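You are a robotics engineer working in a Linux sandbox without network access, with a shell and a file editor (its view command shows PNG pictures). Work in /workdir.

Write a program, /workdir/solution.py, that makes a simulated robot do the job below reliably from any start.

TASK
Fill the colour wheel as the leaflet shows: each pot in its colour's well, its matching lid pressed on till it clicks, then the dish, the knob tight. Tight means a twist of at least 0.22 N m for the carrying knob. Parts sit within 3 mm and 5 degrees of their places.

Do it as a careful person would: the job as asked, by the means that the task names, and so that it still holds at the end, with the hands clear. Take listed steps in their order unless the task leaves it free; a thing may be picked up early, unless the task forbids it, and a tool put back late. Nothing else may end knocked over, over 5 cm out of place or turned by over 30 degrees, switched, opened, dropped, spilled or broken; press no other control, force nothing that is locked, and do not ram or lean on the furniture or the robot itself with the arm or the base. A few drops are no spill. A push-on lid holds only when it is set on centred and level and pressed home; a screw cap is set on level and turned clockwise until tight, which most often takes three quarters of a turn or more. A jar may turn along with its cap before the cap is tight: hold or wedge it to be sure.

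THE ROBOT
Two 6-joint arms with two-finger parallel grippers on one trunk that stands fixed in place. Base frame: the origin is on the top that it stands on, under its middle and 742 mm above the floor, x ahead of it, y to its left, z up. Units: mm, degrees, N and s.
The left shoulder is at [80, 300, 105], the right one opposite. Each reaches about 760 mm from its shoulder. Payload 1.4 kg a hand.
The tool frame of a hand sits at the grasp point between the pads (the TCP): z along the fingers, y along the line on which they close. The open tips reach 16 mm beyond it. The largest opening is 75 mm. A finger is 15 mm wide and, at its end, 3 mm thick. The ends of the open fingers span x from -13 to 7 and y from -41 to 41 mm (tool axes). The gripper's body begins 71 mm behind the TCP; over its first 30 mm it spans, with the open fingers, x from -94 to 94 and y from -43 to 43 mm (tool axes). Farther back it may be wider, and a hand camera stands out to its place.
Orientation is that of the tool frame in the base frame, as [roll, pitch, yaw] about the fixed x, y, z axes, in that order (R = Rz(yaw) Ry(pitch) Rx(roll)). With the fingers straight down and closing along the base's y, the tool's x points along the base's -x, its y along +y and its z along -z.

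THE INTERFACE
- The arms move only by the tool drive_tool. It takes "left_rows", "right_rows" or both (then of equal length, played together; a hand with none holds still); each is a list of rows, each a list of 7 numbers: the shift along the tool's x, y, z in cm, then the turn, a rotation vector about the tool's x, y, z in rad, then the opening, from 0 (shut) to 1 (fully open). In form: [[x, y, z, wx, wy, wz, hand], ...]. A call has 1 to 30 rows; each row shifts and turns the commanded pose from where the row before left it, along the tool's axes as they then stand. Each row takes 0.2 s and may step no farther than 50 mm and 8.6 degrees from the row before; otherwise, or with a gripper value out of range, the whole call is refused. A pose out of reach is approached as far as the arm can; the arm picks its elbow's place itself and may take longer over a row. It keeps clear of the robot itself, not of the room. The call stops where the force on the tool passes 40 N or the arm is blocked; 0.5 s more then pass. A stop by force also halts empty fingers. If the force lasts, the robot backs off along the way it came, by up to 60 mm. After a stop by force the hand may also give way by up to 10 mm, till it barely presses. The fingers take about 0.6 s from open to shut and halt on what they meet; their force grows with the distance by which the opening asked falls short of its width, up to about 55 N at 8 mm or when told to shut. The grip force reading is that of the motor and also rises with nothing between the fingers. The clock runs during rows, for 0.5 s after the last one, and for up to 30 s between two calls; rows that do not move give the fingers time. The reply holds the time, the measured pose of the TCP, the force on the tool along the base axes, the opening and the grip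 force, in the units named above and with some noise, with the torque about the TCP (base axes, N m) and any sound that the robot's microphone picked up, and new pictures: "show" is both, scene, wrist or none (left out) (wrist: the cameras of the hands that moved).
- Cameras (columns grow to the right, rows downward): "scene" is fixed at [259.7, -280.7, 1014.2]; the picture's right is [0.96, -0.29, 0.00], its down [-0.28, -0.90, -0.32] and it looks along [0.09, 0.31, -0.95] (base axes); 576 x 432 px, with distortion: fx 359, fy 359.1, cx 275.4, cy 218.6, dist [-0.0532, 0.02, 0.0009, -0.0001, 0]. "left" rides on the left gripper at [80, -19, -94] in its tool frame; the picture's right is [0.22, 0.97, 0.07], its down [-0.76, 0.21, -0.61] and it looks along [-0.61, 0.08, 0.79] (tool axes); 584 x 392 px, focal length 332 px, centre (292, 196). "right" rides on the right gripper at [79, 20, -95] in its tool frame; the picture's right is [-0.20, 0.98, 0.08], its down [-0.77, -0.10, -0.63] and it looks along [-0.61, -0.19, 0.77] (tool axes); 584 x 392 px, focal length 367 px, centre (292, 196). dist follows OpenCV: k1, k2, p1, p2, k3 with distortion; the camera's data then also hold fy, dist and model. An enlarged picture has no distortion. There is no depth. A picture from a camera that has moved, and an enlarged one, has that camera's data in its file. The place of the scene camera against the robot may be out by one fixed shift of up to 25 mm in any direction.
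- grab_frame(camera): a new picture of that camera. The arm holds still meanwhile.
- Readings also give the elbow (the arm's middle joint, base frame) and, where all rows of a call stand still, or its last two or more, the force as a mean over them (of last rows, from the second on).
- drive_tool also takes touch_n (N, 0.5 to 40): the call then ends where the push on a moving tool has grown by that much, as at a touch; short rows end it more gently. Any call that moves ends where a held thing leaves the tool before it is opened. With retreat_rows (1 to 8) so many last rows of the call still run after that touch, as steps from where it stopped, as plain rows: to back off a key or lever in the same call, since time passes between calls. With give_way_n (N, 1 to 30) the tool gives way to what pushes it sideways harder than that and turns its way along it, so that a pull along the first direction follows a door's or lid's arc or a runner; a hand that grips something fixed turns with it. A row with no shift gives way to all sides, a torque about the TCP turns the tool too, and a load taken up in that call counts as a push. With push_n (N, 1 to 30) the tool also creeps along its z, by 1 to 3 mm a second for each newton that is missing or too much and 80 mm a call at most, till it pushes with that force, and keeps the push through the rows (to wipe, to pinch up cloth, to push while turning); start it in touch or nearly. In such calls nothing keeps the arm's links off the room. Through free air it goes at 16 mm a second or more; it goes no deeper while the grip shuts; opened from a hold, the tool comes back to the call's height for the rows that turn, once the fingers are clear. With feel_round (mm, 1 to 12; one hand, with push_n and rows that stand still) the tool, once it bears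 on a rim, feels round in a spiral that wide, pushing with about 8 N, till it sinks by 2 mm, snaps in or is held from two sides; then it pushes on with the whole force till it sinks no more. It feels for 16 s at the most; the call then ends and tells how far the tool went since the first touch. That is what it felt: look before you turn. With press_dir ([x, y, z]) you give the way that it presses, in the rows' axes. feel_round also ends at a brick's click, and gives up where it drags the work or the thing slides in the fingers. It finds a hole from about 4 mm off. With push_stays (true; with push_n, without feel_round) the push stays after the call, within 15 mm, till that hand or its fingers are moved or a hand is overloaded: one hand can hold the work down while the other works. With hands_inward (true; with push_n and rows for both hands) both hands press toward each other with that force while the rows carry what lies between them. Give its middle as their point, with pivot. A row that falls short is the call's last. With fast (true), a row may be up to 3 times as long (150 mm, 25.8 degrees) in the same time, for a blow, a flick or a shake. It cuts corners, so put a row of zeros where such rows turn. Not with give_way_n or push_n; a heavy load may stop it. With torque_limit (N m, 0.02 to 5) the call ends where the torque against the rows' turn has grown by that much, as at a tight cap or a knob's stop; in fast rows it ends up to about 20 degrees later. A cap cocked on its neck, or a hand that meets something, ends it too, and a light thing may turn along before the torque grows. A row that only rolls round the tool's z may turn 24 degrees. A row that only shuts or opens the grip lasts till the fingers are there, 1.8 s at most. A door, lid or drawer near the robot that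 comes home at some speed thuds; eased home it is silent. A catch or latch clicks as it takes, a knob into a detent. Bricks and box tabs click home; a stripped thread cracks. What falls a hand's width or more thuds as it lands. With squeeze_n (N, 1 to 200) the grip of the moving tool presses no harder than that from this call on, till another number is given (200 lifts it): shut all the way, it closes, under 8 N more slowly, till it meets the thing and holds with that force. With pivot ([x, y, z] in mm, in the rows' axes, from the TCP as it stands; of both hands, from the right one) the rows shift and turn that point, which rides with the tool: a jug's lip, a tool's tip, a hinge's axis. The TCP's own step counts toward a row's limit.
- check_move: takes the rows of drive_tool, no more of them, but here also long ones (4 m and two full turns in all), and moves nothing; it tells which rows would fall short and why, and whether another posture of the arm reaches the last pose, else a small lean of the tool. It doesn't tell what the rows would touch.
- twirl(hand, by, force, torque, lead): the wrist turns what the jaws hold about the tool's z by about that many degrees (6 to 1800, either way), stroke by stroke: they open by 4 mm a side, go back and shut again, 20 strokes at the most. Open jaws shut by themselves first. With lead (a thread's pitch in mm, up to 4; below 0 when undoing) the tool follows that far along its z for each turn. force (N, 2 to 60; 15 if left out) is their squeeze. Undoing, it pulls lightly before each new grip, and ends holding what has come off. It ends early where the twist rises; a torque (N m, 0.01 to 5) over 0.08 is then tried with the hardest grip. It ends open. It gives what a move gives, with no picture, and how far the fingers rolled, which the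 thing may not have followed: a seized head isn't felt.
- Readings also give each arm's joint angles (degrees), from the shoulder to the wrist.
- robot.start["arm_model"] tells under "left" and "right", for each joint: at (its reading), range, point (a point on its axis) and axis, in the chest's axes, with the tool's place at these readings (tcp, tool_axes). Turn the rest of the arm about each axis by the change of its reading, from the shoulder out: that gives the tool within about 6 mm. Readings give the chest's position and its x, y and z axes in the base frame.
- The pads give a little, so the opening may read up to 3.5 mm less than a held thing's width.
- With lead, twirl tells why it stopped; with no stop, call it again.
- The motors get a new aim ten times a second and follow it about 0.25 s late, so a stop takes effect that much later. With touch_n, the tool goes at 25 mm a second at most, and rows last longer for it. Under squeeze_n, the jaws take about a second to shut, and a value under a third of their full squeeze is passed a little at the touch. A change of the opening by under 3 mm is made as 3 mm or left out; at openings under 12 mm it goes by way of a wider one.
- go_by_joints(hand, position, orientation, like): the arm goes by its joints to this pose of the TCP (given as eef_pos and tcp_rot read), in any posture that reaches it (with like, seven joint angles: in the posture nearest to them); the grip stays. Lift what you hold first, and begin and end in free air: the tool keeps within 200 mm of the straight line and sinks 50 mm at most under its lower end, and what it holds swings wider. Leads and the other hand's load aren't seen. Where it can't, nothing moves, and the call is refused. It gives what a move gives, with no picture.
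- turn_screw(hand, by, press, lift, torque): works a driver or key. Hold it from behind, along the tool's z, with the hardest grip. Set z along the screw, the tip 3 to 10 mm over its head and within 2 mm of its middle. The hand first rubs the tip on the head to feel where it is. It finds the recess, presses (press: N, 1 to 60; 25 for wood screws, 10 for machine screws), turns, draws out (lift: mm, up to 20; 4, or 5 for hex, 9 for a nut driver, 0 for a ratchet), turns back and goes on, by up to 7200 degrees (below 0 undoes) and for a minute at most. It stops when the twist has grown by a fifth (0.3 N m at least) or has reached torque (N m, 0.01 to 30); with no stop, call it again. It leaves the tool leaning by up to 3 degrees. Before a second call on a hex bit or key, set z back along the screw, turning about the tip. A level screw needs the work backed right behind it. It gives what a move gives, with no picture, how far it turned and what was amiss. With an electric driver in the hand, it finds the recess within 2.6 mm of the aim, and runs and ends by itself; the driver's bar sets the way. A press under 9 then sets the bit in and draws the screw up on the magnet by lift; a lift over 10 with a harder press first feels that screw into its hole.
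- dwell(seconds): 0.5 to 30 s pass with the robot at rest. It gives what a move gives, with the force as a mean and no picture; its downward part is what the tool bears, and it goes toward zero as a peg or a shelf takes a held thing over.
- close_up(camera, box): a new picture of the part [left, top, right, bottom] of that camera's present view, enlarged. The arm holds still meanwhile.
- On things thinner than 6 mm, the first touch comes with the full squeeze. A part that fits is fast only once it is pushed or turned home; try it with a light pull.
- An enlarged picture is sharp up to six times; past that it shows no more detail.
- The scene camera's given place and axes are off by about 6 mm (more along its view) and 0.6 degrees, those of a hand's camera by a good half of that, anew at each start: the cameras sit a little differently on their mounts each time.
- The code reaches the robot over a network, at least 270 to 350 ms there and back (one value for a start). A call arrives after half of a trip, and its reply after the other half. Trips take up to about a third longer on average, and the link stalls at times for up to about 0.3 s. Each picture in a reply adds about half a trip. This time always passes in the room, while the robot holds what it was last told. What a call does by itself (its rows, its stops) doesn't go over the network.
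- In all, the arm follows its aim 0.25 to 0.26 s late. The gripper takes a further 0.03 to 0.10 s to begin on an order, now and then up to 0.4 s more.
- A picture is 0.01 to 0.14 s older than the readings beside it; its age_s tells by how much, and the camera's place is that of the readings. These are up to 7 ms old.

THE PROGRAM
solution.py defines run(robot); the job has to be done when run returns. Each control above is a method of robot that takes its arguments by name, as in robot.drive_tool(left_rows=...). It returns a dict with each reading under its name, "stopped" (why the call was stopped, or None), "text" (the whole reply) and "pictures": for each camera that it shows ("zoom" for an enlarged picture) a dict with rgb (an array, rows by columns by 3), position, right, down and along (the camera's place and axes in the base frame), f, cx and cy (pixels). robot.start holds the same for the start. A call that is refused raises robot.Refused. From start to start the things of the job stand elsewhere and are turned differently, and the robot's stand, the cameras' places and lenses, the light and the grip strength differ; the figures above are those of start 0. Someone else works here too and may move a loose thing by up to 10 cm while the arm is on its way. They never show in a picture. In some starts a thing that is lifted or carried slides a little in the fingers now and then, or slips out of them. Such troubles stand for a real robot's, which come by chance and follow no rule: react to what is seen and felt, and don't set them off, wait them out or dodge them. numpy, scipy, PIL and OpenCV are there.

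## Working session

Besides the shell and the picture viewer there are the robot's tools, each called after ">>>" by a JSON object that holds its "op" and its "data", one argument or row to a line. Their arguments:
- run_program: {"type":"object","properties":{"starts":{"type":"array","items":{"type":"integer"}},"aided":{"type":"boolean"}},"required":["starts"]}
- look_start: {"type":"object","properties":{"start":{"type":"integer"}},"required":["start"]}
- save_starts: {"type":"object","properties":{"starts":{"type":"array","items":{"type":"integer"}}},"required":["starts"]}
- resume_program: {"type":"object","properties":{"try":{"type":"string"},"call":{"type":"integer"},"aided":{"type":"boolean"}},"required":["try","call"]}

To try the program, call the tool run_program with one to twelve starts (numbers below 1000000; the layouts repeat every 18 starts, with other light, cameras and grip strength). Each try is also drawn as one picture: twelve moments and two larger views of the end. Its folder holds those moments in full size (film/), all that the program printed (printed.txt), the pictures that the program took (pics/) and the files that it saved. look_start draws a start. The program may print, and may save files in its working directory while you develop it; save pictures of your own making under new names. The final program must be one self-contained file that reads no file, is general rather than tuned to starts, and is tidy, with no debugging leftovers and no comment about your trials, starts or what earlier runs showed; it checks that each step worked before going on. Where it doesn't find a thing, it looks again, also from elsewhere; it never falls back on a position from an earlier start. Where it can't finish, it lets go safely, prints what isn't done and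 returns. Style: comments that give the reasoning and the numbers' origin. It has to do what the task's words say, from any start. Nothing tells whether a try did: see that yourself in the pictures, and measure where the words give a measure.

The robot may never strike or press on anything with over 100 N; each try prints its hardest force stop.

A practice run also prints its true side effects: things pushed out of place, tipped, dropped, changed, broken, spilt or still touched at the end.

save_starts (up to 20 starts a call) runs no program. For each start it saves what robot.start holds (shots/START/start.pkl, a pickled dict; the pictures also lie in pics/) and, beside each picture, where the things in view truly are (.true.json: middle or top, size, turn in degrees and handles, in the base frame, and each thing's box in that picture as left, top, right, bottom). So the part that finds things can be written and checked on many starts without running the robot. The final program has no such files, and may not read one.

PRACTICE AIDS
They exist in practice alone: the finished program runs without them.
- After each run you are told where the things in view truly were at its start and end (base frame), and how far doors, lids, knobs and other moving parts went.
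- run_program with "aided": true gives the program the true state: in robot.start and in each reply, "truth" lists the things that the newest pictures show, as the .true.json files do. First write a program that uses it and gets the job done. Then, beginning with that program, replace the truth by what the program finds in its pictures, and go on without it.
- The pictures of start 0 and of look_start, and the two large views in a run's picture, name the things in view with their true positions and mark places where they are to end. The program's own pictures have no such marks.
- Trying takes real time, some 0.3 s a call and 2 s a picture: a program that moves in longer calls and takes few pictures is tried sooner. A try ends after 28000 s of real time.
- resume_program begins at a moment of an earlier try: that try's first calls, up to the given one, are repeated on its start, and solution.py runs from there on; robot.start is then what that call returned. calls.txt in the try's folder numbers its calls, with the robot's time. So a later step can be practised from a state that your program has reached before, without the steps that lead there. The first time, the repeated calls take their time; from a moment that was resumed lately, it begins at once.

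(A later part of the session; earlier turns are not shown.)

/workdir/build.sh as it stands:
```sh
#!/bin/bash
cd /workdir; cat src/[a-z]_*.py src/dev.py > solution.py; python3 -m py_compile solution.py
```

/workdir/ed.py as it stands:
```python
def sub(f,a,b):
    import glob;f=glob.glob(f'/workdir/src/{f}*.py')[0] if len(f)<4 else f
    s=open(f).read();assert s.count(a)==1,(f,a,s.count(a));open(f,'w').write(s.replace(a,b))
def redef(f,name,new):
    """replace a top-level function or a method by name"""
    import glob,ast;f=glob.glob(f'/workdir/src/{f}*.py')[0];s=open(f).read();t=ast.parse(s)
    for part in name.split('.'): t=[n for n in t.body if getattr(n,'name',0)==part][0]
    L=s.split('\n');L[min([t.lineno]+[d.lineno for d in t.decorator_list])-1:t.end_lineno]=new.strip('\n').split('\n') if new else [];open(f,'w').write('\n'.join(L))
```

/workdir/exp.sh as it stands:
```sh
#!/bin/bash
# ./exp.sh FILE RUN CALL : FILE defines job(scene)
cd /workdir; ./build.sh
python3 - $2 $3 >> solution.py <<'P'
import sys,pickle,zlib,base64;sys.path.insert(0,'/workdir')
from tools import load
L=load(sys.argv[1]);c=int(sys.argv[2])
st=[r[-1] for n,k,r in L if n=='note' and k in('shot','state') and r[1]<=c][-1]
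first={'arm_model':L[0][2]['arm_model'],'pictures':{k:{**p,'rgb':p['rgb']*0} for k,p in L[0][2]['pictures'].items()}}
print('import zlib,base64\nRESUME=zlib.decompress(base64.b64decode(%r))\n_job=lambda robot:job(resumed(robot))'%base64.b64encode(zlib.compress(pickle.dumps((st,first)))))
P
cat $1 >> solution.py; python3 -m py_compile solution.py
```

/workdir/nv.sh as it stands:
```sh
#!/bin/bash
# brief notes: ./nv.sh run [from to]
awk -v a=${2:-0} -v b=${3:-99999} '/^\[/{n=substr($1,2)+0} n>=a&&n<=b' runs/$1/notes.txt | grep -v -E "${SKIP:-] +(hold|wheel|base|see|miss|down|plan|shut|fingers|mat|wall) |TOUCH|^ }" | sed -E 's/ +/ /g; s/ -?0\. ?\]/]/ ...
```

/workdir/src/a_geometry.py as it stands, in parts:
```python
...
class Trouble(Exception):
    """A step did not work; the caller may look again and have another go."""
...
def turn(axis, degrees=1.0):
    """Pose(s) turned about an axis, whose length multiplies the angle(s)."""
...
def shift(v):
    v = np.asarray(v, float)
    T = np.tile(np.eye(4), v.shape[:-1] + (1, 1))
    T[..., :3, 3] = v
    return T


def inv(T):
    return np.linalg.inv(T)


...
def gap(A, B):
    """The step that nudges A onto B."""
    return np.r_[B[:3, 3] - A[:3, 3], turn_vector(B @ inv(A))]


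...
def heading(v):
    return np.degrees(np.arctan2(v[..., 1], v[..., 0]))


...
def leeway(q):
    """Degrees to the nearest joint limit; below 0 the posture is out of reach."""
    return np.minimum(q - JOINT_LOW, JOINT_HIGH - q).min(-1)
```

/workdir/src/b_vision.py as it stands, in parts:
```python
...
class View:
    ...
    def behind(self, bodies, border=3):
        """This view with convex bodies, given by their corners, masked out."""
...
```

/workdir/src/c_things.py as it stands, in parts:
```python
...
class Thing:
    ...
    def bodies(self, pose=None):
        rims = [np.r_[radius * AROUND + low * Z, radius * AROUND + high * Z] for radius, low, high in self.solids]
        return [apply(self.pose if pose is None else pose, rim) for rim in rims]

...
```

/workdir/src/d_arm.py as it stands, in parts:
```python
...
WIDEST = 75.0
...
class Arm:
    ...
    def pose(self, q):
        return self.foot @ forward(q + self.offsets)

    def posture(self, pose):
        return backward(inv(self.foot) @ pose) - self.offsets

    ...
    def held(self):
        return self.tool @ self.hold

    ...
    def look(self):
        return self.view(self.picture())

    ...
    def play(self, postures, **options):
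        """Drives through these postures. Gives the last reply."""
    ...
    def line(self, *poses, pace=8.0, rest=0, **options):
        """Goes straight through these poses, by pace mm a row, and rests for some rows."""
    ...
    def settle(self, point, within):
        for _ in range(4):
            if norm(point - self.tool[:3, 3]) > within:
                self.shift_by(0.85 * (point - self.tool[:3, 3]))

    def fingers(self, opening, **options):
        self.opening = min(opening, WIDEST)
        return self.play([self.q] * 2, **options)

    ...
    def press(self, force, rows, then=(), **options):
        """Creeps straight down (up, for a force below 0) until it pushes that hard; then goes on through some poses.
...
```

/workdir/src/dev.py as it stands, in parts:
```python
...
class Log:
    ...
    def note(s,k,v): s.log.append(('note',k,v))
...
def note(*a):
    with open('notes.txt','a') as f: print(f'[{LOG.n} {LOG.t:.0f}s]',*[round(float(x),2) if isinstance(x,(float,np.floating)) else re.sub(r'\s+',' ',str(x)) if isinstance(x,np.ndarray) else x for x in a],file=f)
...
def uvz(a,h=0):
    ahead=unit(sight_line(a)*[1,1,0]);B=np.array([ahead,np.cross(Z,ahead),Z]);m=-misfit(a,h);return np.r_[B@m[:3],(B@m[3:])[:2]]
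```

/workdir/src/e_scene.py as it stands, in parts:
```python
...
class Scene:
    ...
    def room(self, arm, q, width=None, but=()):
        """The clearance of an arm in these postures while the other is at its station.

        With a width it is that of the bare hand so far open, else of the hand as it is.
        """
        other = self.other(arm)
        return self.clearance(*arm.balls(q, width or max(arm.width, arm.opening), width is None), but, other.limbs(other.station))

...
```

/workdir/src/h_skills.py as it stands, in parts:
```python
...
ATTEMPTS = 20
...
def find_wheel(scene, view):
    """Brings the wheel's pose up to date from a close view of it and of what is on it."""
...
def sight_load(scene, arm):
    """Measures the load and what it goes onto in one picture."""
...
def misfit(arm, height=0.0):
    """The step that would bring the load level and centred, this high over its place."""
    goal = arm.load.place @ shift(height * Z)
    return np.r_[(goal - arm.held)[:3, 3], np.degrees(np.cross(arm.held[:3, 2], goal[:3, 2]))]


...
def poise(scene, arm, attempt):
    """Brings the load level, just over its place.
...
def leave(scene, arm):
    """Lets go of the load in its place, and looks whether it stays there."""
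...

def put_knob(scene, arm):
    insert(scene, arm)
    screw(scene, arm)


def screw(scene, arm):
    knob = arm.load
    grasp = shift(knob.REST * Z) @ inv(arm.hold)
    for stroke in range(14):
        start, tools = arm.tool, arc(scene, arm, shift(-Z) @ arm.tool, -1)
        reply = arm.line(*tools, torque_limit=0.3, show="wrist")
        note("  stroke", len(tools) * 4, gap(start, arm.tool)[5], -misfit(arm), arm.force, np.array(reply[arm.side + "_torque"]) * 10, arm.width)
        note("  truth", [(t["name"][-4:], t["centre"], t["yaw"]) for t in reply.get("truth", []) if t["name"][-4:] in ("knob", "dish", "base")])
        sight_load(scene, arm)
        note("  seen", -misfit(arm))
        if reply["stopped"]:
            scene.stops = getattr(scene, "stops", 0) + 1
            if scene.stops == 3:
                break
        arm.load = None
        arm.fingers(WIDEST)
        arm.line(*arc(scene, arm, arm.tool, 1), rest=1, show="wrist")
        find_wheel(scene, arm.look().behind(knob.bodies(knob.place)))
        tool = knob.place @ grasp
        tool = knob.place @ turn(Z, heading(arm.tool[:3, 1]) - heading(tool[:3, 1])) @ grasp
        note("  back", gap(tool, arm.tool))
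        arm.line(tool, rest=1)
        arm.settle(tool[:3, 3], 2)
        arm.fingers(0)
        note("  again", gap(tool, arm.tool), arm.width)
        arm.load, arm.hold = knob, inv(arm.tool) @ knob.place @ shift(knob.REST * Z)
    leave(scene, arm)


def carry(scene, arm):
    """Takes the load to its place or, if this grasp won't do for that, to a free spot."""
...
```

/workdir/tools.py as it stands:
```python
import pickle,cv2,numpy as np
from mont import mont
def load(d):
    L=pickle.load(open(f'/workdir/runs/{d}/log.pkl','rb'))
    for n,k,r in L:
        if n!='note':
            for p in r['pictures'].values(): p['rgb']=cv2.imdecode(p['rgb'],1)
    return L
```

```bash
cd /workdir && r=$(ls runs | tail -1); echo $r; SKIP="] +(hold|wheel|base|see|miss|down|plan|shut|fingers|mat|wall|bear|eased|put|levelled) |TOUCH|^ " ./nv.sh $r | head -120
```

```text
030_start10
[0 270s] resumed [-0. 0. 0. -0. 0.]
[0 270s] resumed [-0.1 -0.1 0.2 -0.1 0.2 -0.1]
[6 284s] poised 0 [-1. -0.5 1. 0.1 2. ] 0.0
[7 287s] peck [-0.8 -0.3 -0.2 -0.5 1.4] seen -0.45 [-1. 1. 3.9]
[11 293s] check red pot [-0.8 0.4 -0.4 0.9 1.1] 0.61 0.0
[13 300s] take orange pot left [ 1. -28. 154. 15. 1. 2.] pitch 42.0 lean 0.0
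[25 324s] poised 0 [-0.6 0.3 5.1 -2. 1.2] 0.0
[26 327s] peck [-0.5 0.5 -0.5 -2.1 0.9] seen -0.65 [-2.2 0.7 3.9]
[30 333s] check orange pot [ 0.2 0. -0.2 0.2 0.2] 0.72 0.0
[32 340s] take yellow pot left [ 8. 43. 70. 36. -3. -5.] pitch 34.0 lean 0.0
[47 369s] poised 0 [ 2.7 -0.7 6.8 -0.1 0.3] 0.0
[48 372s] peck [-0.3 -0.3 -0.5 -0.3 0.3] seen -0.67 [-0.9 1.1 3.4]
[52 379s] check yellow pot [-2.4 0.9 1.1 -0. 0.4] 0.75 0.0
[55 392s] take green pot right [20. 45. 73. 9. 11. 7.] pitch 50.0 lean 0.0
[68 415s] poised 0 [ 0.8 1. 5.4 -0.7 0.9] 0.0
[69 418s] peck [ 2.1 -2.3 -0.4 -0.4 0.7] seen 0.06 [-2.3 -2.5 4.8]
[73 425s] check green pot [ 2.6 1.7 -0.5 0.1 -0.4] 0.72 0.0
[76 437s] take teal pot left [-1. 45. 66. 38. 2. 3.] pitch 34.0 lean 0.0
[90 464s] poised 0 [-0.2 -0.5 5.2 -0.3 0.9] 0.0
[91 467s] peck [-0.2 0.1 -0.5 -0.2 0.7] seen -0.61 [-1.7 0.7 4.4]
[95 473s] check teal pot [-0.7 0.4 0.3 -0. 0.] 0.7 0.0
[98 483s] take blue pot left [ 16. 44. 67. 39. -7. -11.] pitch 34.0 lean 0.0
[116 521s] take blue pot left [-16. 20. 101. 52. -1. -1.] pitch 10.0 lean 0.0
[127 541s] poised 0 [ 0.7 -0.8 6.3 0. 0.7] 0.0
[128 544s] peck [ 0.4 -0.4 1.6 0.2 1.4] seen 2.08 [-0.6 0.3 0.6]
[132 551s] check blue pot [ 0.1 -0.6 -0. -0.6 0.] 0.78 0.0
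[135 562s] take purple pot left [ 9. 8. 127. 25. 46. 58.] pitch 50.0 lean 0.0
[147 587s] poised 0 [-0.4 0.6 5.5 0.1 0.9] 0.0
[148 591s] peck [ 2.1 -1. -0.2 -0. -0.1] seen 0.14 [-2. 0.1 4.3]
[152 597s] check purple pot [ 1.2 -0. -0.5 0.1 1.1] 0.7 0.0
[154 602s] take pink pot left [ 9. 30. 91. 28. -4. -6.] pitch 34.0 lean 0.0
[167 627s] poised 0 [-0.3 -0.4 1.8 0.5 2.2] 0.0
[168 630s] peck [-0.6 -0.3 -0.8 -0.1 1.9] seen -1.1 [0. 0.3 3.8]
[172 636s] check pink pot [ 0.1 0.7 -0.2 1. -0.1] 0.62 0.0
[175 648s] take orange lid right [ 41. -4. 141. -2. -4. -7.] pitch 42.0 lean 0.0
[185 669s] poised 0 [-0.1 -0.5 5.4 -0.2 0.4] 0.0
[186 672s] peck [ 2.3 -0.3 1.4 -0.3 0.1] seen 1.98 [-2.5 -1.5 4.1]
[187 674s] > heard: snap
[192 682s] check orange lid [ 1.1 0.4 -0.1 -0.2 0.2] 0.72 0.0
[194 689s] take yellow lid right [ 27. -10. 141. 11. 9. 10.] pitch 34.0 lean 0.0
[206 713s] poised 0 [ 1. -0.1 1.8 -0.1 0.8] 0.0
[207 715s] peck [ 1.7 0.3 0.7 -0. 0.3] seen 1.33 [-0.1 -0.3 5.3]
[208 718s] > heard: snap
[213 726s] check yellow lid [ 0.3 0.5 -0.3 -0.4 -0.1] 0.66 0.0
[215 733s] route right [ 0. -44. 156. 18. 9. 21.] spare -3.6 5
[223 760s] route right [ -1. -45. 157. 18. 11. 22.] spare -5.86 5
[225 768s] take green lid right [ -9. -38. 164. 6. 22. 32.] pitch 26.0 lean 0.0
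[235 790s] poised 0 [ 0.4 0.3 5.7 -0.2 1.3] 0.0
[236 793s] peck [ 1.9 0.2 1.3 -0.4 1.1] seen 2.39 [0.9 0.4 2.4]
[237 795s] > heard: snap
[242 804s] check green lid [0.2 0.1 0.3 1.2 0.8] 0.54 0.0
[244 810s] take teal lid right [ -5. 1. 128. 24. 5. 5.] pitch 26.0 lean 0.0
[256 835s] poised 0 [-0.7 0.4 1.8 -2.3 -1.6] 0.0
[257 838s] peck [ 2.8 0.5 0.4 -2.1 -1.8] seen 1.83 [0.6 0.5 5.3]
[259 842s] > heard: snap
[264 850s] check teal lid [ 0.4 0.3 -0.1 -1.6 -0.1] 0.59 0.0
[266 856s] take dish right [10. 30. 95. 9. -4. -6.] pitch 42.0 lean 0.0
[276 875s] aside [-115.9 31.1] 0.5 1.2
[280 888s] poised 0 [0.7 0.2 9.6 0.3 0.6] 0.0
[281 893s] peck [-0.2 0.2 -1.1 -0. 0.6] seen -1.15 [1.3 1.1 1.4]
[285 899s] check dish [-0. -0. 0.1 -0.1 0.] 0.8 0
[288 911s] take knob left [ 12. 15. 115. 19. 0. 1.] pitch 34.0 lean 0.0
[294 921s] cpu 38.15
```

```bash
cd /workdir && cat > tmp/e1.py <<'E'
from ed import *
redef('h_','arc','''
def swung(tool, centre, degrees):
    """Tool poses turned about an upright axis."""
    return shift(centre) @ turn(Z, degrees) @ shift(-centre) @ tool


def arc(scene, arm, centre, step):
    """Postures round the knob, by step degrees each, as far as the arm can go in one call."""
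    postures = arm.posture(swung(arm.tool, centre, step * np.arange(1, 30)))
    free = (leeway(postures) > 4) & (postures[:, 2] > 48) & (scene.room(arm, postures, WIDEST, [scene.knob]) > 3)
    free[:3] = True
    return postures[:np.argmin(np.r_[free, False])]


def start_thread(scene, arm):
    """Sets the knob on its stud. It sinks by a mere 2 mm, so a small turn and a light pull tell whether it is on."""
    sight_load(scene, arm)
    for attempt in range(ATTEMPTS):
        poise(scene, arm, attempt)
        above = arm.tool
        arm.press(3, 8, swung(above, arm.held[:3, 3], -4 * np.arange(1, 8)), show="wrist")
        sight_load(scene, arm)
        low = arm.tool[2, 3]
        note("  set on", uvz(arm), arm.force)
        arm.press(-4, 6, show="wrist")
        sight_load(scene, arm)
        note("  pulled", arm.tool[2, 3] - low, uvz(arm), arm.force)
        if arm.tool[2, 3] < low + 5:
            arm.press(1, 5)
            return
        arm.line(shift(6 * Z) @ above, rest=1, show="wrist")
        sight_load(scene, arm)
    raise Trouble("the knob did not catch its thread")
''')
redef('h_','put_knob','''
def put_knob(scene, arm):
    start_thread(scene, arm)
    screw(scene, arm)
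''')
redef('h_','screw','''
def screw(scene, arm):
    knob = arm.load
    grasp = shift(knob.REST * Z) @ inv(arm.hold)
    for stroke in range(26):
        start = arm.tool
        reply = arm.play(arc(scene, arm, arm.held[:3, 3], -5), torque_limit=0.3, show="wrist")
        note("  stroke", stroke, gap(start, arm.tool)[5], arm.force, np.array(reply[arm.side + "_torque"]) * 10, arm.width)
        sight_load(scene, arm)
        note("  seen", -misfit(arm), heading(scene.wheel.pose[:3, 0]))
        if reply["stopped"]:
            scene.stops = getattr(scene, "stops", 0) + 1
            if scene.stops == 3:
                break
        grasp = shift(gap(start, arm.tool)[5] / 360 * 1.25 * Z) @ grasp
        centre, arm.load = arm.held[:3, 3], None
        arm.fingers(WIDEST)
        back = arc(scene, arm, centre, 7.5)[:19]
        arm.play([*back, back[-1]], show="wrist")
        find_wheel(scene, arm.look().behind(knob.bodies(knob.place)))
        tool = knob.place @ grasp
        tool = knob.place @ turn(Z, heading(arm.tool[:3, 1]) - heading(tool[:3, 1])) @ grasp
        note("  back", len(back) * 7.5, gap(tool, arm.tool), arm.q)
        arm.line(tool, rest=1)
        arm.settle(tool[:3, 3], 2)
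        arm.fingers(0)
        note("  again", gap(tool, arm.tool), arm.width)
        arm.load, arm.hold = knob, inv(arm.tool) @ tool @ inv(grasp)
    leave(scene, arm)
''')
E
./py tmp/e1.py; cat > exp/p3.py <<'E'
def job(S):
    carry(S,S.arms[0])
E
./exp.sh exp/p3.py 030_start10 294
```

```text
(no output)
```

>>> {"op": "resume_program", "data": {
  "try": "030_start10",
  "call": 371
}}

```text
start 10: the program ran to its end; ended at 959 s after 2 calls; force stops 0; side effects: cw knob is still touched; picture: runs/031_start10/film.png
truly, at the start (base frame, mm): red paint pot middle [331.0, 268.0, 22.0], turned -77.0 degrees; orange paint pot middle [310.0, 305.0, 22.0], turned -178.0 degrees; yellow paint pot middle [592.0, 368.0, 22.0], turned 160.0 degrees; green paint pot middle [636.0, -65.0, 22.0], turned -78.0 degrees; teal paint pot middle [604.0, 297.0, 22.0], turned 24.0 degrees; purple paint pot middle [368.0, 451.0, 22.0], turned 110.0 degrees; pink paint pot middle [539.0, 365.0, 22.0], turned -172.0 degrees; mixing dish middle [589.0, -218.0, 16.0], turned -138.0 degrees; red pot lid middle [475.0, -73.0, 11.0], turned -83.0 degrees; green pot lid middle [314.0, -295.0, 7.0], turned 4.0 degrees; teal pot lid middle [388.0, -318.0, 11.0], turned -162.0 degrees; blue pot lid middle [325.0, 131.0, 11.0], turned 147.0 degrees; purple pot lid middle [325.0, 43.0, 11.0], turned 125.0 degrees; pink pot lid middle [447.0, -299.0, 11.0], turned 62.0 degrees; carrying knob middle [459.0, 387.0, 18.0], turned -76.0 degrees; wheel base middle [491.0, 71.0, 53.0], turned -87.0 degrees
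truly, at the end (base frame, mm): red paint pot middle [570.0, 75.0, 38.0], turned -76.0 degrees; orange paint pot middle [353.0, -182.0, 22.0], turned -103.0 degrees; yellow paint pot middle [343.0, -282.0, 22.0], turned 161.0 degrees; green paint pot middle [401.0, -314.0, 35.0], turned -97.0 degrees; purple paint pot middle [488.0, 149.0, 38.0], turned 25.0 degrees; pink paint pot middle [545.0, 129.0, 38.0], turned 170.0 degrees; mixing dish middle [516.0, -189.0, 16.0], turned -136.0 degrees; red pot lid middle [476.0, -73.0, 11.0], turned -83.0 degrees; orange pot lid middle [342.0, -80.0, 11.0], turned -40.0 degrees; yellow pot lid middle [322.0, -142.0, 11.0], turned -34.0 degrees; green pot lid middle [299.0, -318.0, -1.0], turned 23.0 degrees; teal pot lid middle [394.0, -318.0, 11.0], turned -161.0 degrees; pink pot lid middle [447.0, -299.0, 11.0], turned 62.0 degrees; carrying knob middle [488.0, 71.0, 146.0], turned -116.0 degrees; wheel base middle [492.0, 71.0, 53.0], turned -87.0 degrees; colour wheel board middle [491.0, 71.0, -2.0], turned -87.0 degrees
CRASH find_wheel(scene, view)
    ~~~~~~~~~~^^^^^^^^^^^^^
  File "solution.py", line 1371, in find_wheel
    raise Trouble("the wheel is not where it was")
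<run_path>.Trouble: the wheel is not where it was
```

```bash
cd /workdir && r=$(ls runs | tail -1); echo $r; SKIP="] +(hold|wheel|base|see|miss|down|plan|shut|fingers|mat|wall|bear|eased|put|levelled|again) |TOUCH|^ " ./nv.sh $r | head -120
```

```text
031_start10
[0 953s] resumed [-0.4 -0.6 0.5 0.5 0.3 0.1]
[0 953s] resumed [ 2.7 -0.6 4.9 -2.4 -2.4]
[2 959s] Traceback (most recent call last):
<run_path>.Trouble: the wheel is not where it was

[2 959s] cpu 1.09
```

```bash
cd /workdir && ./exp.sh exp/p3.py 022_start10 463
```

```text
(no output)
```

>>> {"op": "resume_program", "data": {
  "try": "022_start10",
  "call": 463,
  "aided": true
}}

```text
start 10: the program ran to its end; ended at 1124 s after 3 calls; force stops 0; side effects: cw knob is still touched; picture: runs/032_start10/film.png
truly, at the start (base frame, mm): red paint pot middle [331.0, 268.0, 22.0], turned -77.0 degrees; orange paint pot middle [310.0, 305.0, 22.0], turned -178.0 degrees; yellow paint pot middle [592.0, 368.0, 22.0], turned 160.0 degrees; green paint pot middle [636.0, -65.0, 22.0], turned -78.0 degrees; teal paint pot middle [604.0, 297.0, 22.0], turned 24.0 degrees; purple paint pot middle [368.0, 451.0, 22.0], turned 110.0 degrees; pink paint pot middle [539.0, 365.0, 22.0], turned -172.0 degrees; mixing dish middle [589.0, -218.0, 16.0], turned -138.0 degrees; red pot lid middle [475.0, -73.0, 11.0], turned -83.0 degrees; green pot lid middle [314.0, -295.0, 7.0], turned 4.0 degrees; teal pot lid middle [388.0, -318.0, 11.0], turned -162.0 degrees; blue pot lid middle [325.0, 131.0, 11.0], turned 147.0 degrees; purple pot lid middle [325.0, 43.0, 11.0], turned 125.0 degrees; pink pot lid middle [447.0, -299.0, 11.0], turned 62.0 degrees; carrying knob middle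 [459.0, 387.0, 18.0], turned -76.0 degrees; wheel base middle [491.0, 71.0, 53.0], turned -87.0 degrees
truly, at the end (base frame, mm): red paint pot middle [570.0, 74.0, 38.0], turned -76.0 degrees; orange paint pot middle [310.0, 305.0, 22.0], turned -178.0 degrees; yellow paint pot middle [496.0, -9.0, 38.0], turned 110.0 degrees; green paint pot middle [636.0, -65.0, 22.0], turned -78.0 degrees; teal paint pot middle [584.0, -205.0, 30.0], turned -65.0 degrees; blue paint pot middle [581.0, 436.0, 22.0], turned 62.0 degrees; purple paint pot middle [368.0, 451.0, 22.0], turned 110.0 degrees; pink paint pot middle [539.0, 365.0, 22.0], turned -172.0 degrees; mixing dish middle [598.0, -247.0, 16.0], turned -136.0 degrees; red pot lid middle [446.0, -136.0, 11.0], turned -109.0 degrees; orange pot lid middle [342.0, -80.0, 11.0], turned -40.0 degrees; yellow pot lid middle [566.0, -17.0, 25.0], turned -138.0 degrees; green pot lid middle [314.0, -295.0, 7.0], turned 4.0 degrees; teal pot lid middle [388.0, -318.0, 11.0], turned -162.0 degrees; blue pot lid middle [325.0, 130.0, 11.0], turned 147.0 degrees; pink pot lid middle [447.0, -299.0, 11.0], turned 62.0 degrees
CRASH find_wheel(scene, view)
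    ~~~~~~~~~~^^^^^^^^^^^^^
  File "solution.py", line 1371, in find_wheel
    raise Trouble("the wheel is not where it was")
<run_path>.Trouble: the wheel is not where it was
```

```bash
cd /workdir && r=$(ls runs | tail -1); echo $r; SKIP="] +(hold|wheel|base|see|miss|down|plan|shut|fingers|mat|wall|bear|eased|put|levelled|again) |TOUCH|^ " ./nv.sh $r | head -120
```

```text
032_start10
[0 1117s] resumed [-0.6 1.7 -0.1 -0.5 2.4 -0.7]
[0 1117s] resumed [ 13.3 0.4 0.7 2. -14.4 -1.7]
[3 1124s] Traceback (most recent call last):
<run_path>.Trouble: the wheel is not where it was

[3 1124s] cpu 1.22
```

```bash
cd /workdir && wc -l src/*.py && cat build.sh exp.sh nv.sh
```

```text
  140 src/a_geometry.py
  177 src/b_vision.py
  177 src/c_things.py
  242 src/d_arm.py
   53 src/dev.py
  287 src/e_scene.py
  168 src/f_plan.py
  101 src/g_survey.py
  312 src/h_skills.py
   33 src/i_job.py
   84 src/kin0.py
 1774 total
#!/bin/bash
cd /workdir; cat src/[a-z]_*.py src/dev.py > solution.py; python3 -m py_compile solution.py
#!/bin/bash
# ./exp.sh FILE RUN CALL : FILE defines job(scene)
cd /workdir; ./build.sh
python3 - $2 $3 >> solution.py <<'P'
import sys,pickle,zlib,base64;sys.path.insert(0,'/workdir')
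from tools import load
L=load(sys.argv[1]);c=int(sys.argv[2])
st=[r[-1] for n,k,r in L if n=='note' and k in('shot','state') and r[1]<=c][-1]
first={'arm_model':L[0][2]['arm_model'],'pictures':{k:{**p,'rgb':p['rgb']*0} for k,p in L[0][2]['pictures'].items()}}
print('import zlib,base64\nRESUME=zlib.decompress(base64.b64decode(%r))\n_job=lambda robot:job(resumed(robot))'%base64.b64encode(zlib.compress(pickle.dumps((st,first)))))
P
cat $1 >> solution.py; python3 -m py_compile solution.py
#!/bin/bash
# brief notes: ./nv.sh run [from to]
awk -v a=${2:-0} -v b=${3:-99999} '/^\[/{n=substr($1,2)+0} n>=a&&n<=b' runs/$1/notes.txt | grep -v -E "${SKIP:-] +(hold|wheel|base|see|miss|down|plan|shut|fingers|mat|wall) |TOUCH|^ }" | sed -E 's/ +/ /g; s/ -?0\. ?\]/]/g; s/stopped in row [0-9]+ \([a-z]+ hand\): //; s/the [a-z]+ tool went since the first touch/went/; s/; the commanded pose is now the measured one//; s/ and bears again, or is held from two sides//' | cut -c1-170
```

```bash
cd /workdir && cat src/a_geometry.py src/b_vision.py
```

```text
import copy

import cv2
import numpy as np
from scipy.ndimage import gaussian_filter1d, maximum_filter1d, minimum_filter1d
from scipy.optimize import least_squares, linear_sum_assignment
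from scipy.spatial.transform import Rotation

# ---------------------------------------------------------------------------
# Geometry. Lengths are in mm, angles in degrees, poses are 4 x 4 matrices.
# ---------------------------------------------------------------------------

X, Y, Z = np.eye(3)


class Trouble(Exception):
    """A step did not work; the caller may look again and have another go."""


def norm(v):
    return np.linalg.norm(v, axis=-1)


def unit(v):
    return v / np.maximum(norm(v), 1e-9)[..., None]


def turn(axis, degrees=1.0):
    """Pose(s) turned about an axis, whose length multiplies the angle(s)."""
    vectors = np.radians(np.asarray(degrees, float))[..., None] * axis
    T = np.zeros(vectors.shape[:-1] + (4, 4))
    T[..., :3, :3] = Rotation.from_rotvec(vectors.reshape(-1, 3)).as_matrix().reshape(vectors.shape + (3,))
    T[..., 3, 3] = 1
    return T


def shift(v):
    v = np.asarray(v, float)
    T = np.tile(np.eye(4), v.shape[:-1] + (1, 1))
    T[..., :3, 3] = v
    return T


def inv(T):
    return np.linalg.inv(T)


def apply(T, points):
    """Points carried by one pose, or a list of points by each of many poses."""
    origin = T[:3, 3] if T.ndim == 2 else T[..., None, :3, 3]
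    return np.asarray(points, float) @ np.swapaxes(T[..., :3, :3], -1, -2) + origin


def turn_vector(T):
    return Rotation.from_matrix(T[:3, :3]).as_rotvec(degrees=True)


def nudge(T, step):
    """T shifted by step[:3] and turned about its own origin by step[3:], in the outer axes."""
    moved = turn(step[3:]) @ T
    moved[:3, 3] = T[:3, 3] + step[:3]
    return moved


def gap(A, B):
    """The step that nudges A onto B."""
    return np.r_[B[:3, 3] - A[:3, 3], turn_vector(B @ inv(A))]


def angle(a, b):
    return np.degrees(np.arccos(np.clip((unit(a) * unit(b)).sum(-1), -1, 1)))


def heading(v):
    return np.degrees(np.arctan2(v[..., 1], v[..., 0]))


def spoke(degrees):
    """Level unit vector(s) at these headings."""
    t = np.radians(degrees)
    return np.stack([np.cos(t), np.sin(t), 0 * t], -1)


def standing(origin, axis=Z):
    """The pose of a round thing with this axis."""
    return shift(origin) @ turn(unit(np.cross(Z, axis) + 1e-7 * X), angle(Z, axis))


# ---------------------------------------------------------------------------
# Kinematics. The link lengths are those of robot.start["arm_model"]. A posture is
# (swing, shoulder, elbow, wrist pitch, wrist side, roll).
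# ---------------------------------------------------------------------------

SHOULDER = np.array([20.0, 0, 105])
UPPER_ARM = 264.0
FOREARM = np.array([245.0, 0, 60])
WRIST = 74.0
HAND = np.array([44.0, 0, 166.3])
DOWN = turn(Y, 180)
# The joints' ranges less 3 degrees; the elbow stays off its stretched position at 14 degrees.
JOINT_LOW = np.array([-140, -80, 26, -85, -80, -115])
JOINT_HIGH = np.array([140, 112, 170, 85, 80, 115])


def links(q):
    """Poses of shoulder, elbow, wrist, hand root and TCP against the arm's foot."""
    swing, lift, bend, pitch, side, roll = np.moveaxis(np.asarray(q, float), -1, 0)
    shoulder = turn(Z, swing) @ shift(SHOULDER) @ turn(Y, lift)
    elbow = shoulder @ shift(UPPER_ARM * Z) @ turn(Y, bend - 90)
    wrist = elbow @ shift(FOREARM) @ turn(Y, pitch - 90)
    root = wrist @ shift(-WRIST * Z) @ turn(X, side) @ turn(Z, roll) @ DOWN
    return shoulder, elbow, wrist, root, root @ shift(HAND)


def forward(q):
    return links(q)[-1]


def backward(T):
    """Posture(s) for TCP pose(s); a pose too far away comes out with the elbow stretched."""
    root = T[..., :3, 3] - T[..., :3, :3] @ HAND
    swing = heading(root)
    M = turn(Z, -swing) @ T @ DOWN
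    lean = np.arctan2(M[..., 0, 2], M[..., 2, 2])
    side = -np.arcsin(np.clip(M[..., 1, 2], -1, 1))
    roll = np.arctan2(M[..., 1, 0], M[..., 1, 1])
    out = norm(root[..., :2]) - SHOULDER[0] + WRIST * np.sin(lean)
    up = root[..., 2] - SHOULDER[2] + WRIST * np.cos(lean)
    fore = norm(FOREARM)
    fold = np.arccos(np.clip((out**2 + up**2 - UPPER_ARM**2 - fore**2) / (2 * UPPER_ARM * fore), -1, 1))
    lift = np.arctan2(out, up) - np.arctan2(fore * np.sin(fold), UPPER_ARM + fore * np.cos(fold))
    bend = fold + np.arctan2(FOREARM[2], FOREARM[0])
    rest = np.degrees([lift, bend, lean + np.pi - lift - bend, side, roll])
    return np.stack([swing, *rest], -1)


def leeway(q):
    """Degrees to the nearest joint limit; below 0 the posture is out of reach."""
    return np.minimum(q - JOINT_LOW, JOINT_HIGH - q).min(-1)

# ---------------------------------------------------------------------------
# Seeing. A thing is measured by sliding the outline of its model onto the edges in a
# hand camera's picture. The scene camera isn't used: the arms often fill its view.
# ---------------------------------------------------------------------------

# A point of an outline. Its tint weighs red, green and blue into a value that rises
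# toward "inward"; with a width, the value dips along a line that wide instead, and
# with EITHER_WAY for a width, it may rise or fall.
EITHER_WAY = -1.0
EDGE = np.dtype([("at", float, 3), ("along", float, 3), ("inward", float, 3), ("tint", float, 3), ("width", float)])
AROUND = spoke(np.arange(0, 360, 7.5))
WHITE = np.ones(3) / 3


def edges(at, along, inward, tint, width=0.0):
    made = np.zeros(len(at), EDGE)
    for field, value in zip(EDGE.names, (at, along, inward, tint, width)):
        made[field] = value
    return made


def ring(radius, height, inward, tint, shown=True, width=0.0):
    whole = edges(radius * AROUND + height * Z, np.cross(Z, AROUND), inward, tint, width)
    return whole[np.broadcast_to(shown, len(whole))]


def carried(pose, outline):
    """An outline, given in this pose's axes, in the outer ones."""
    along, inward = (outline[way] @ pose[:3, :3].T for way in ("along", "inward"))
    return edges(apply(pose, outline["at"]), along, inward, outline["tint"], outline["width"])


def flanks(eye, radius, low, high, tint):
    """The two straight sides of a cylinder's silhouette."""
    heights = np.arange(low + 2, high - 1, 2.5)[:, None] * Z
    half = np.degrees(np.arccos(min(1, radius / max(norm(eye[:2]), 1))))
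    sides = [edges(radius * out + heights, Z, -out, tint) for out in spoke(heading(eye) + np.array([-half, half]))]
    return np.concatenate(sides)[:None if half > 45 else 0]


def cylinder_end(eye, radius, height, facing, tint, width=0.0):
    """The arc of a cylinder's silhouette at its end that faces up (1) or down (-1)."""
    near = AROUND @ eye > radius
    if (eye[2] - height) * facing > 0:
        return ring(radius, height, -AROUND, tint, ~near, width)
    return ring(radius, height, -facing * Z, tint, near, width)


def chroma(rgb):
    """Colour less its grey part. Its direction outlasts shade and glare."""
    return rgb - rgb.mean(-1, keepdims=True)


def hue_tint(degrees):
    return unit(np.cos(np.radians(np.asarray(degrees)[..., None] - [0, 120, 240])))


def sample(image, pixels):
    grid = pixels.astype(np.float32)
    return cv2.remap(image, grid[..., 0], grid[..., 1], cv2.INTER_LINEAR, borderMode=cv2.BORDER_REPLICATE)


class View:
    """A picture, its camera's pose, and a mask of where nothing known blocks the sight."""

    def __init__(self, picture, pose, balance):
        self.rgb = (picture["rgb"] * balance).astype(np.float32)
        self.focal = picture["f"]
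        self.centre = np.array([picture["cx"], picture["cy"]]) - 0.5  # counted from a pixel's middle
        self.pose = pose
        self.clear = np.zeros(self.rgb.shape[:2], np.float32)
        self.clear[3:-3, 3:-3] = 1

    @property
    def eye(self):
        return self.pose[:3, 3]

    def pixels(self, points):
        ahead = apply(inv(self.pose), points)
        return ahead[..., :2] / np.maximum(ahead[..., 2:], 5) * self.focal + self.centre

    def ground(self, pixel, height):
        """Where a pixel's ray comes down to this height."""
        ray = self.pose[:3, :3] @ np.r_[(pixel - self.centre) / self.focal, 1]
        return self.eye + ray * (height - self.eye[2]) / min(ray[2], -0.01)

    def sees(self, points):
        return sample(self.clear, self.pixels(points).reshape(1, -1, 2))[0] > 0.5

    def colours(self, points):
        """The colours at those of these points that are in sight."""
        return sample(self.rgb, self.pixels(points)[None])[0][self.sees(points)]

    def behind(self, bodies, border=3):
        """This view with convex bodies, given by their corners, masked out."""
        view = copy.copy(self)
        view.clear = self.clear.copy()
        for corners in bodies:
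            if apply(inv(self.pose), corners)[:, 2].max() > 5:
                hull = cv2.convexHull(self.pixels(corners).round().astype(np.int32))
                cv2.fillConvexPoly(view.clear, hull, 0)
                cv2.polylines(view.clear, [hull], True, 0, 2 * border)
        return view

    def hues(self):
        """Each pixel's chroma direction, faded out where it is nearly grey or blocked."""
        rgb = cv2.GaussianBlur(self.rgb, (0, 0), 0.8)
        colour = chroma(rgb)
        # Table, mat and walls stay under 0.25 in this measure of saturation.
        weight = np.clip((norm(colour) / (rgb.max(-1) + 15) - 0.17) / 0.12, 0, 1) * self.clear
        return unit(colour) * weight[..., None]

    def find(self, outline, pose, reach):
        """Looks for each visible point's edge within reach (mm) across it.

        Gives the points, the pixels of their edges, the normals there, and which were found.
        """
        outline = outline[self.sees(apply(pose, outline["at"]))]
        if not len(outline):
            return np.zeros((0, 3)), np.zeros((0, 2)), np.zeros((0, 2)), np.zeros(0, bool)
        at, width = outline["at"], outline["width"]
        here = self.pixels(apply(pose, at))
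        along, inward = (10 * (self.pixels(apply(pose, at + 0.1 * outline[way])) - here) for way in ("along", "inward"))
        normal = unit(along[:, ::-1] * [1, -1])
        stretch = (normal * inward).sum(1)
        normal[stretch < 0] *= -1
        span = np.clip(reach * self.focal / norm(apply(pose, at) - self.eye), 2, 30)
        # Steps of half a pixel; wide lines get longer ones, so that one filter suits all.
        step = np.maximum(0.5, width * abs(stretch) / 4)
        count = int(2 * span.max()) + 8
        offsets = step[:, None] * np.arange(-count, count + 1)
        rgb = sample(self.rgb, here[:, None] + normal[:, None] * offsets[..., None])
        # Edges are picked by how they look, then placed by the light itself (the picture's gamma undone),
        # since blur shifts their look toward the dark side.
        values = (np.array([rgb, rgb**2.2]) * outline["tint"][:, None]).sum(-1)
        rises = np.where(width[:, None] > 0, 4 * gaussian_filter1d(values, 2, order=2), gaussian_filter1d(values, 1.6, order=1))
        look, light = np.where(width[:, None] == EITHER_WAY, abs(rises), rises)
        peaks = (look == maximum_filter1d(look, 3)) & (abs(offsets) <= span[:, None])
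        liking = peaks * look / (1 + (offsets / span[:, None]) ** 2)
        rows, best = np.arange(len(at)), liking[:, 4:-4].argmax(1) + 4
        best += np.argmax([light[rows, best + k] for k in range(-2, 3)], 0) - 2
        before, peak, after = (light[rows, best + k] for k in (-1, 0, 1))
        between = np.clip(0.5 * (before - after) / np.minimum(before - 2 * peak + after, -1e-6), -1, 1)
        # Grain alone gives responses of up to about 1.
        return at, here + normal * (offsets[rows, best] + between * step)[:, None], normal, liking.max(1) > 1.3


def fit(outline, views, pose, spread, reach):
    """Slides an outline (a function of the camera's place) onto the pictures' edges.

    spread is how far the pose may be out, as (x, y, z, three turns); reach how far off its
    edges are sought at first. Gives the pose, the edge points met and those in sight.
    """
    start = pose
    stiffness = np.diag(np.asarray(spread, float) ** -2.0)
    for span in np.geomspace(reach, 0.8, 3 + int(np.log2(reach))):
        sightings = [(view, *view.find(outline(apply(inv(pose), view.eye)), pose, span)) for view in views]
        for _ in range(4):
            system, pull, met, seen = stiffness.copy(), stiffness @ gap(pose, start), 0, 0
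            for view, at, pixels, normal, found in sightings:
                points = apply(pose, at)
                now = view.pixels(points)
                miss = ((pixels - now) * normal).sum(1)
                depth = np.maximum(apply(inv(view.pose), points)[:, 2], 5)
                slope = np.c_[normal * view.focal, -((now - view.centre) * normal).sum(1)]
                slope = slope / depth[:, None] @ view.pose[:3, :3].T
                jacobian = np.c_[slope, np.radians(np.cross(points - pose[:3, 3], slope))]
                usual = np.maximum(0.6, 0.3 * span * view.focal / depth)
                weight = found / (1 + (miss / usual) ** 2) / usual
                system += jacobian.T * weight @ jacobian
                pull += jacobian.T @ (weight * miss)
                met += (found & (abs(miss) < 1.5 * usual)).sum()
                seen += len(at)
            pose = nudge(pose, np.linalg.solve(system, pull))
    return pose, met, seen
```

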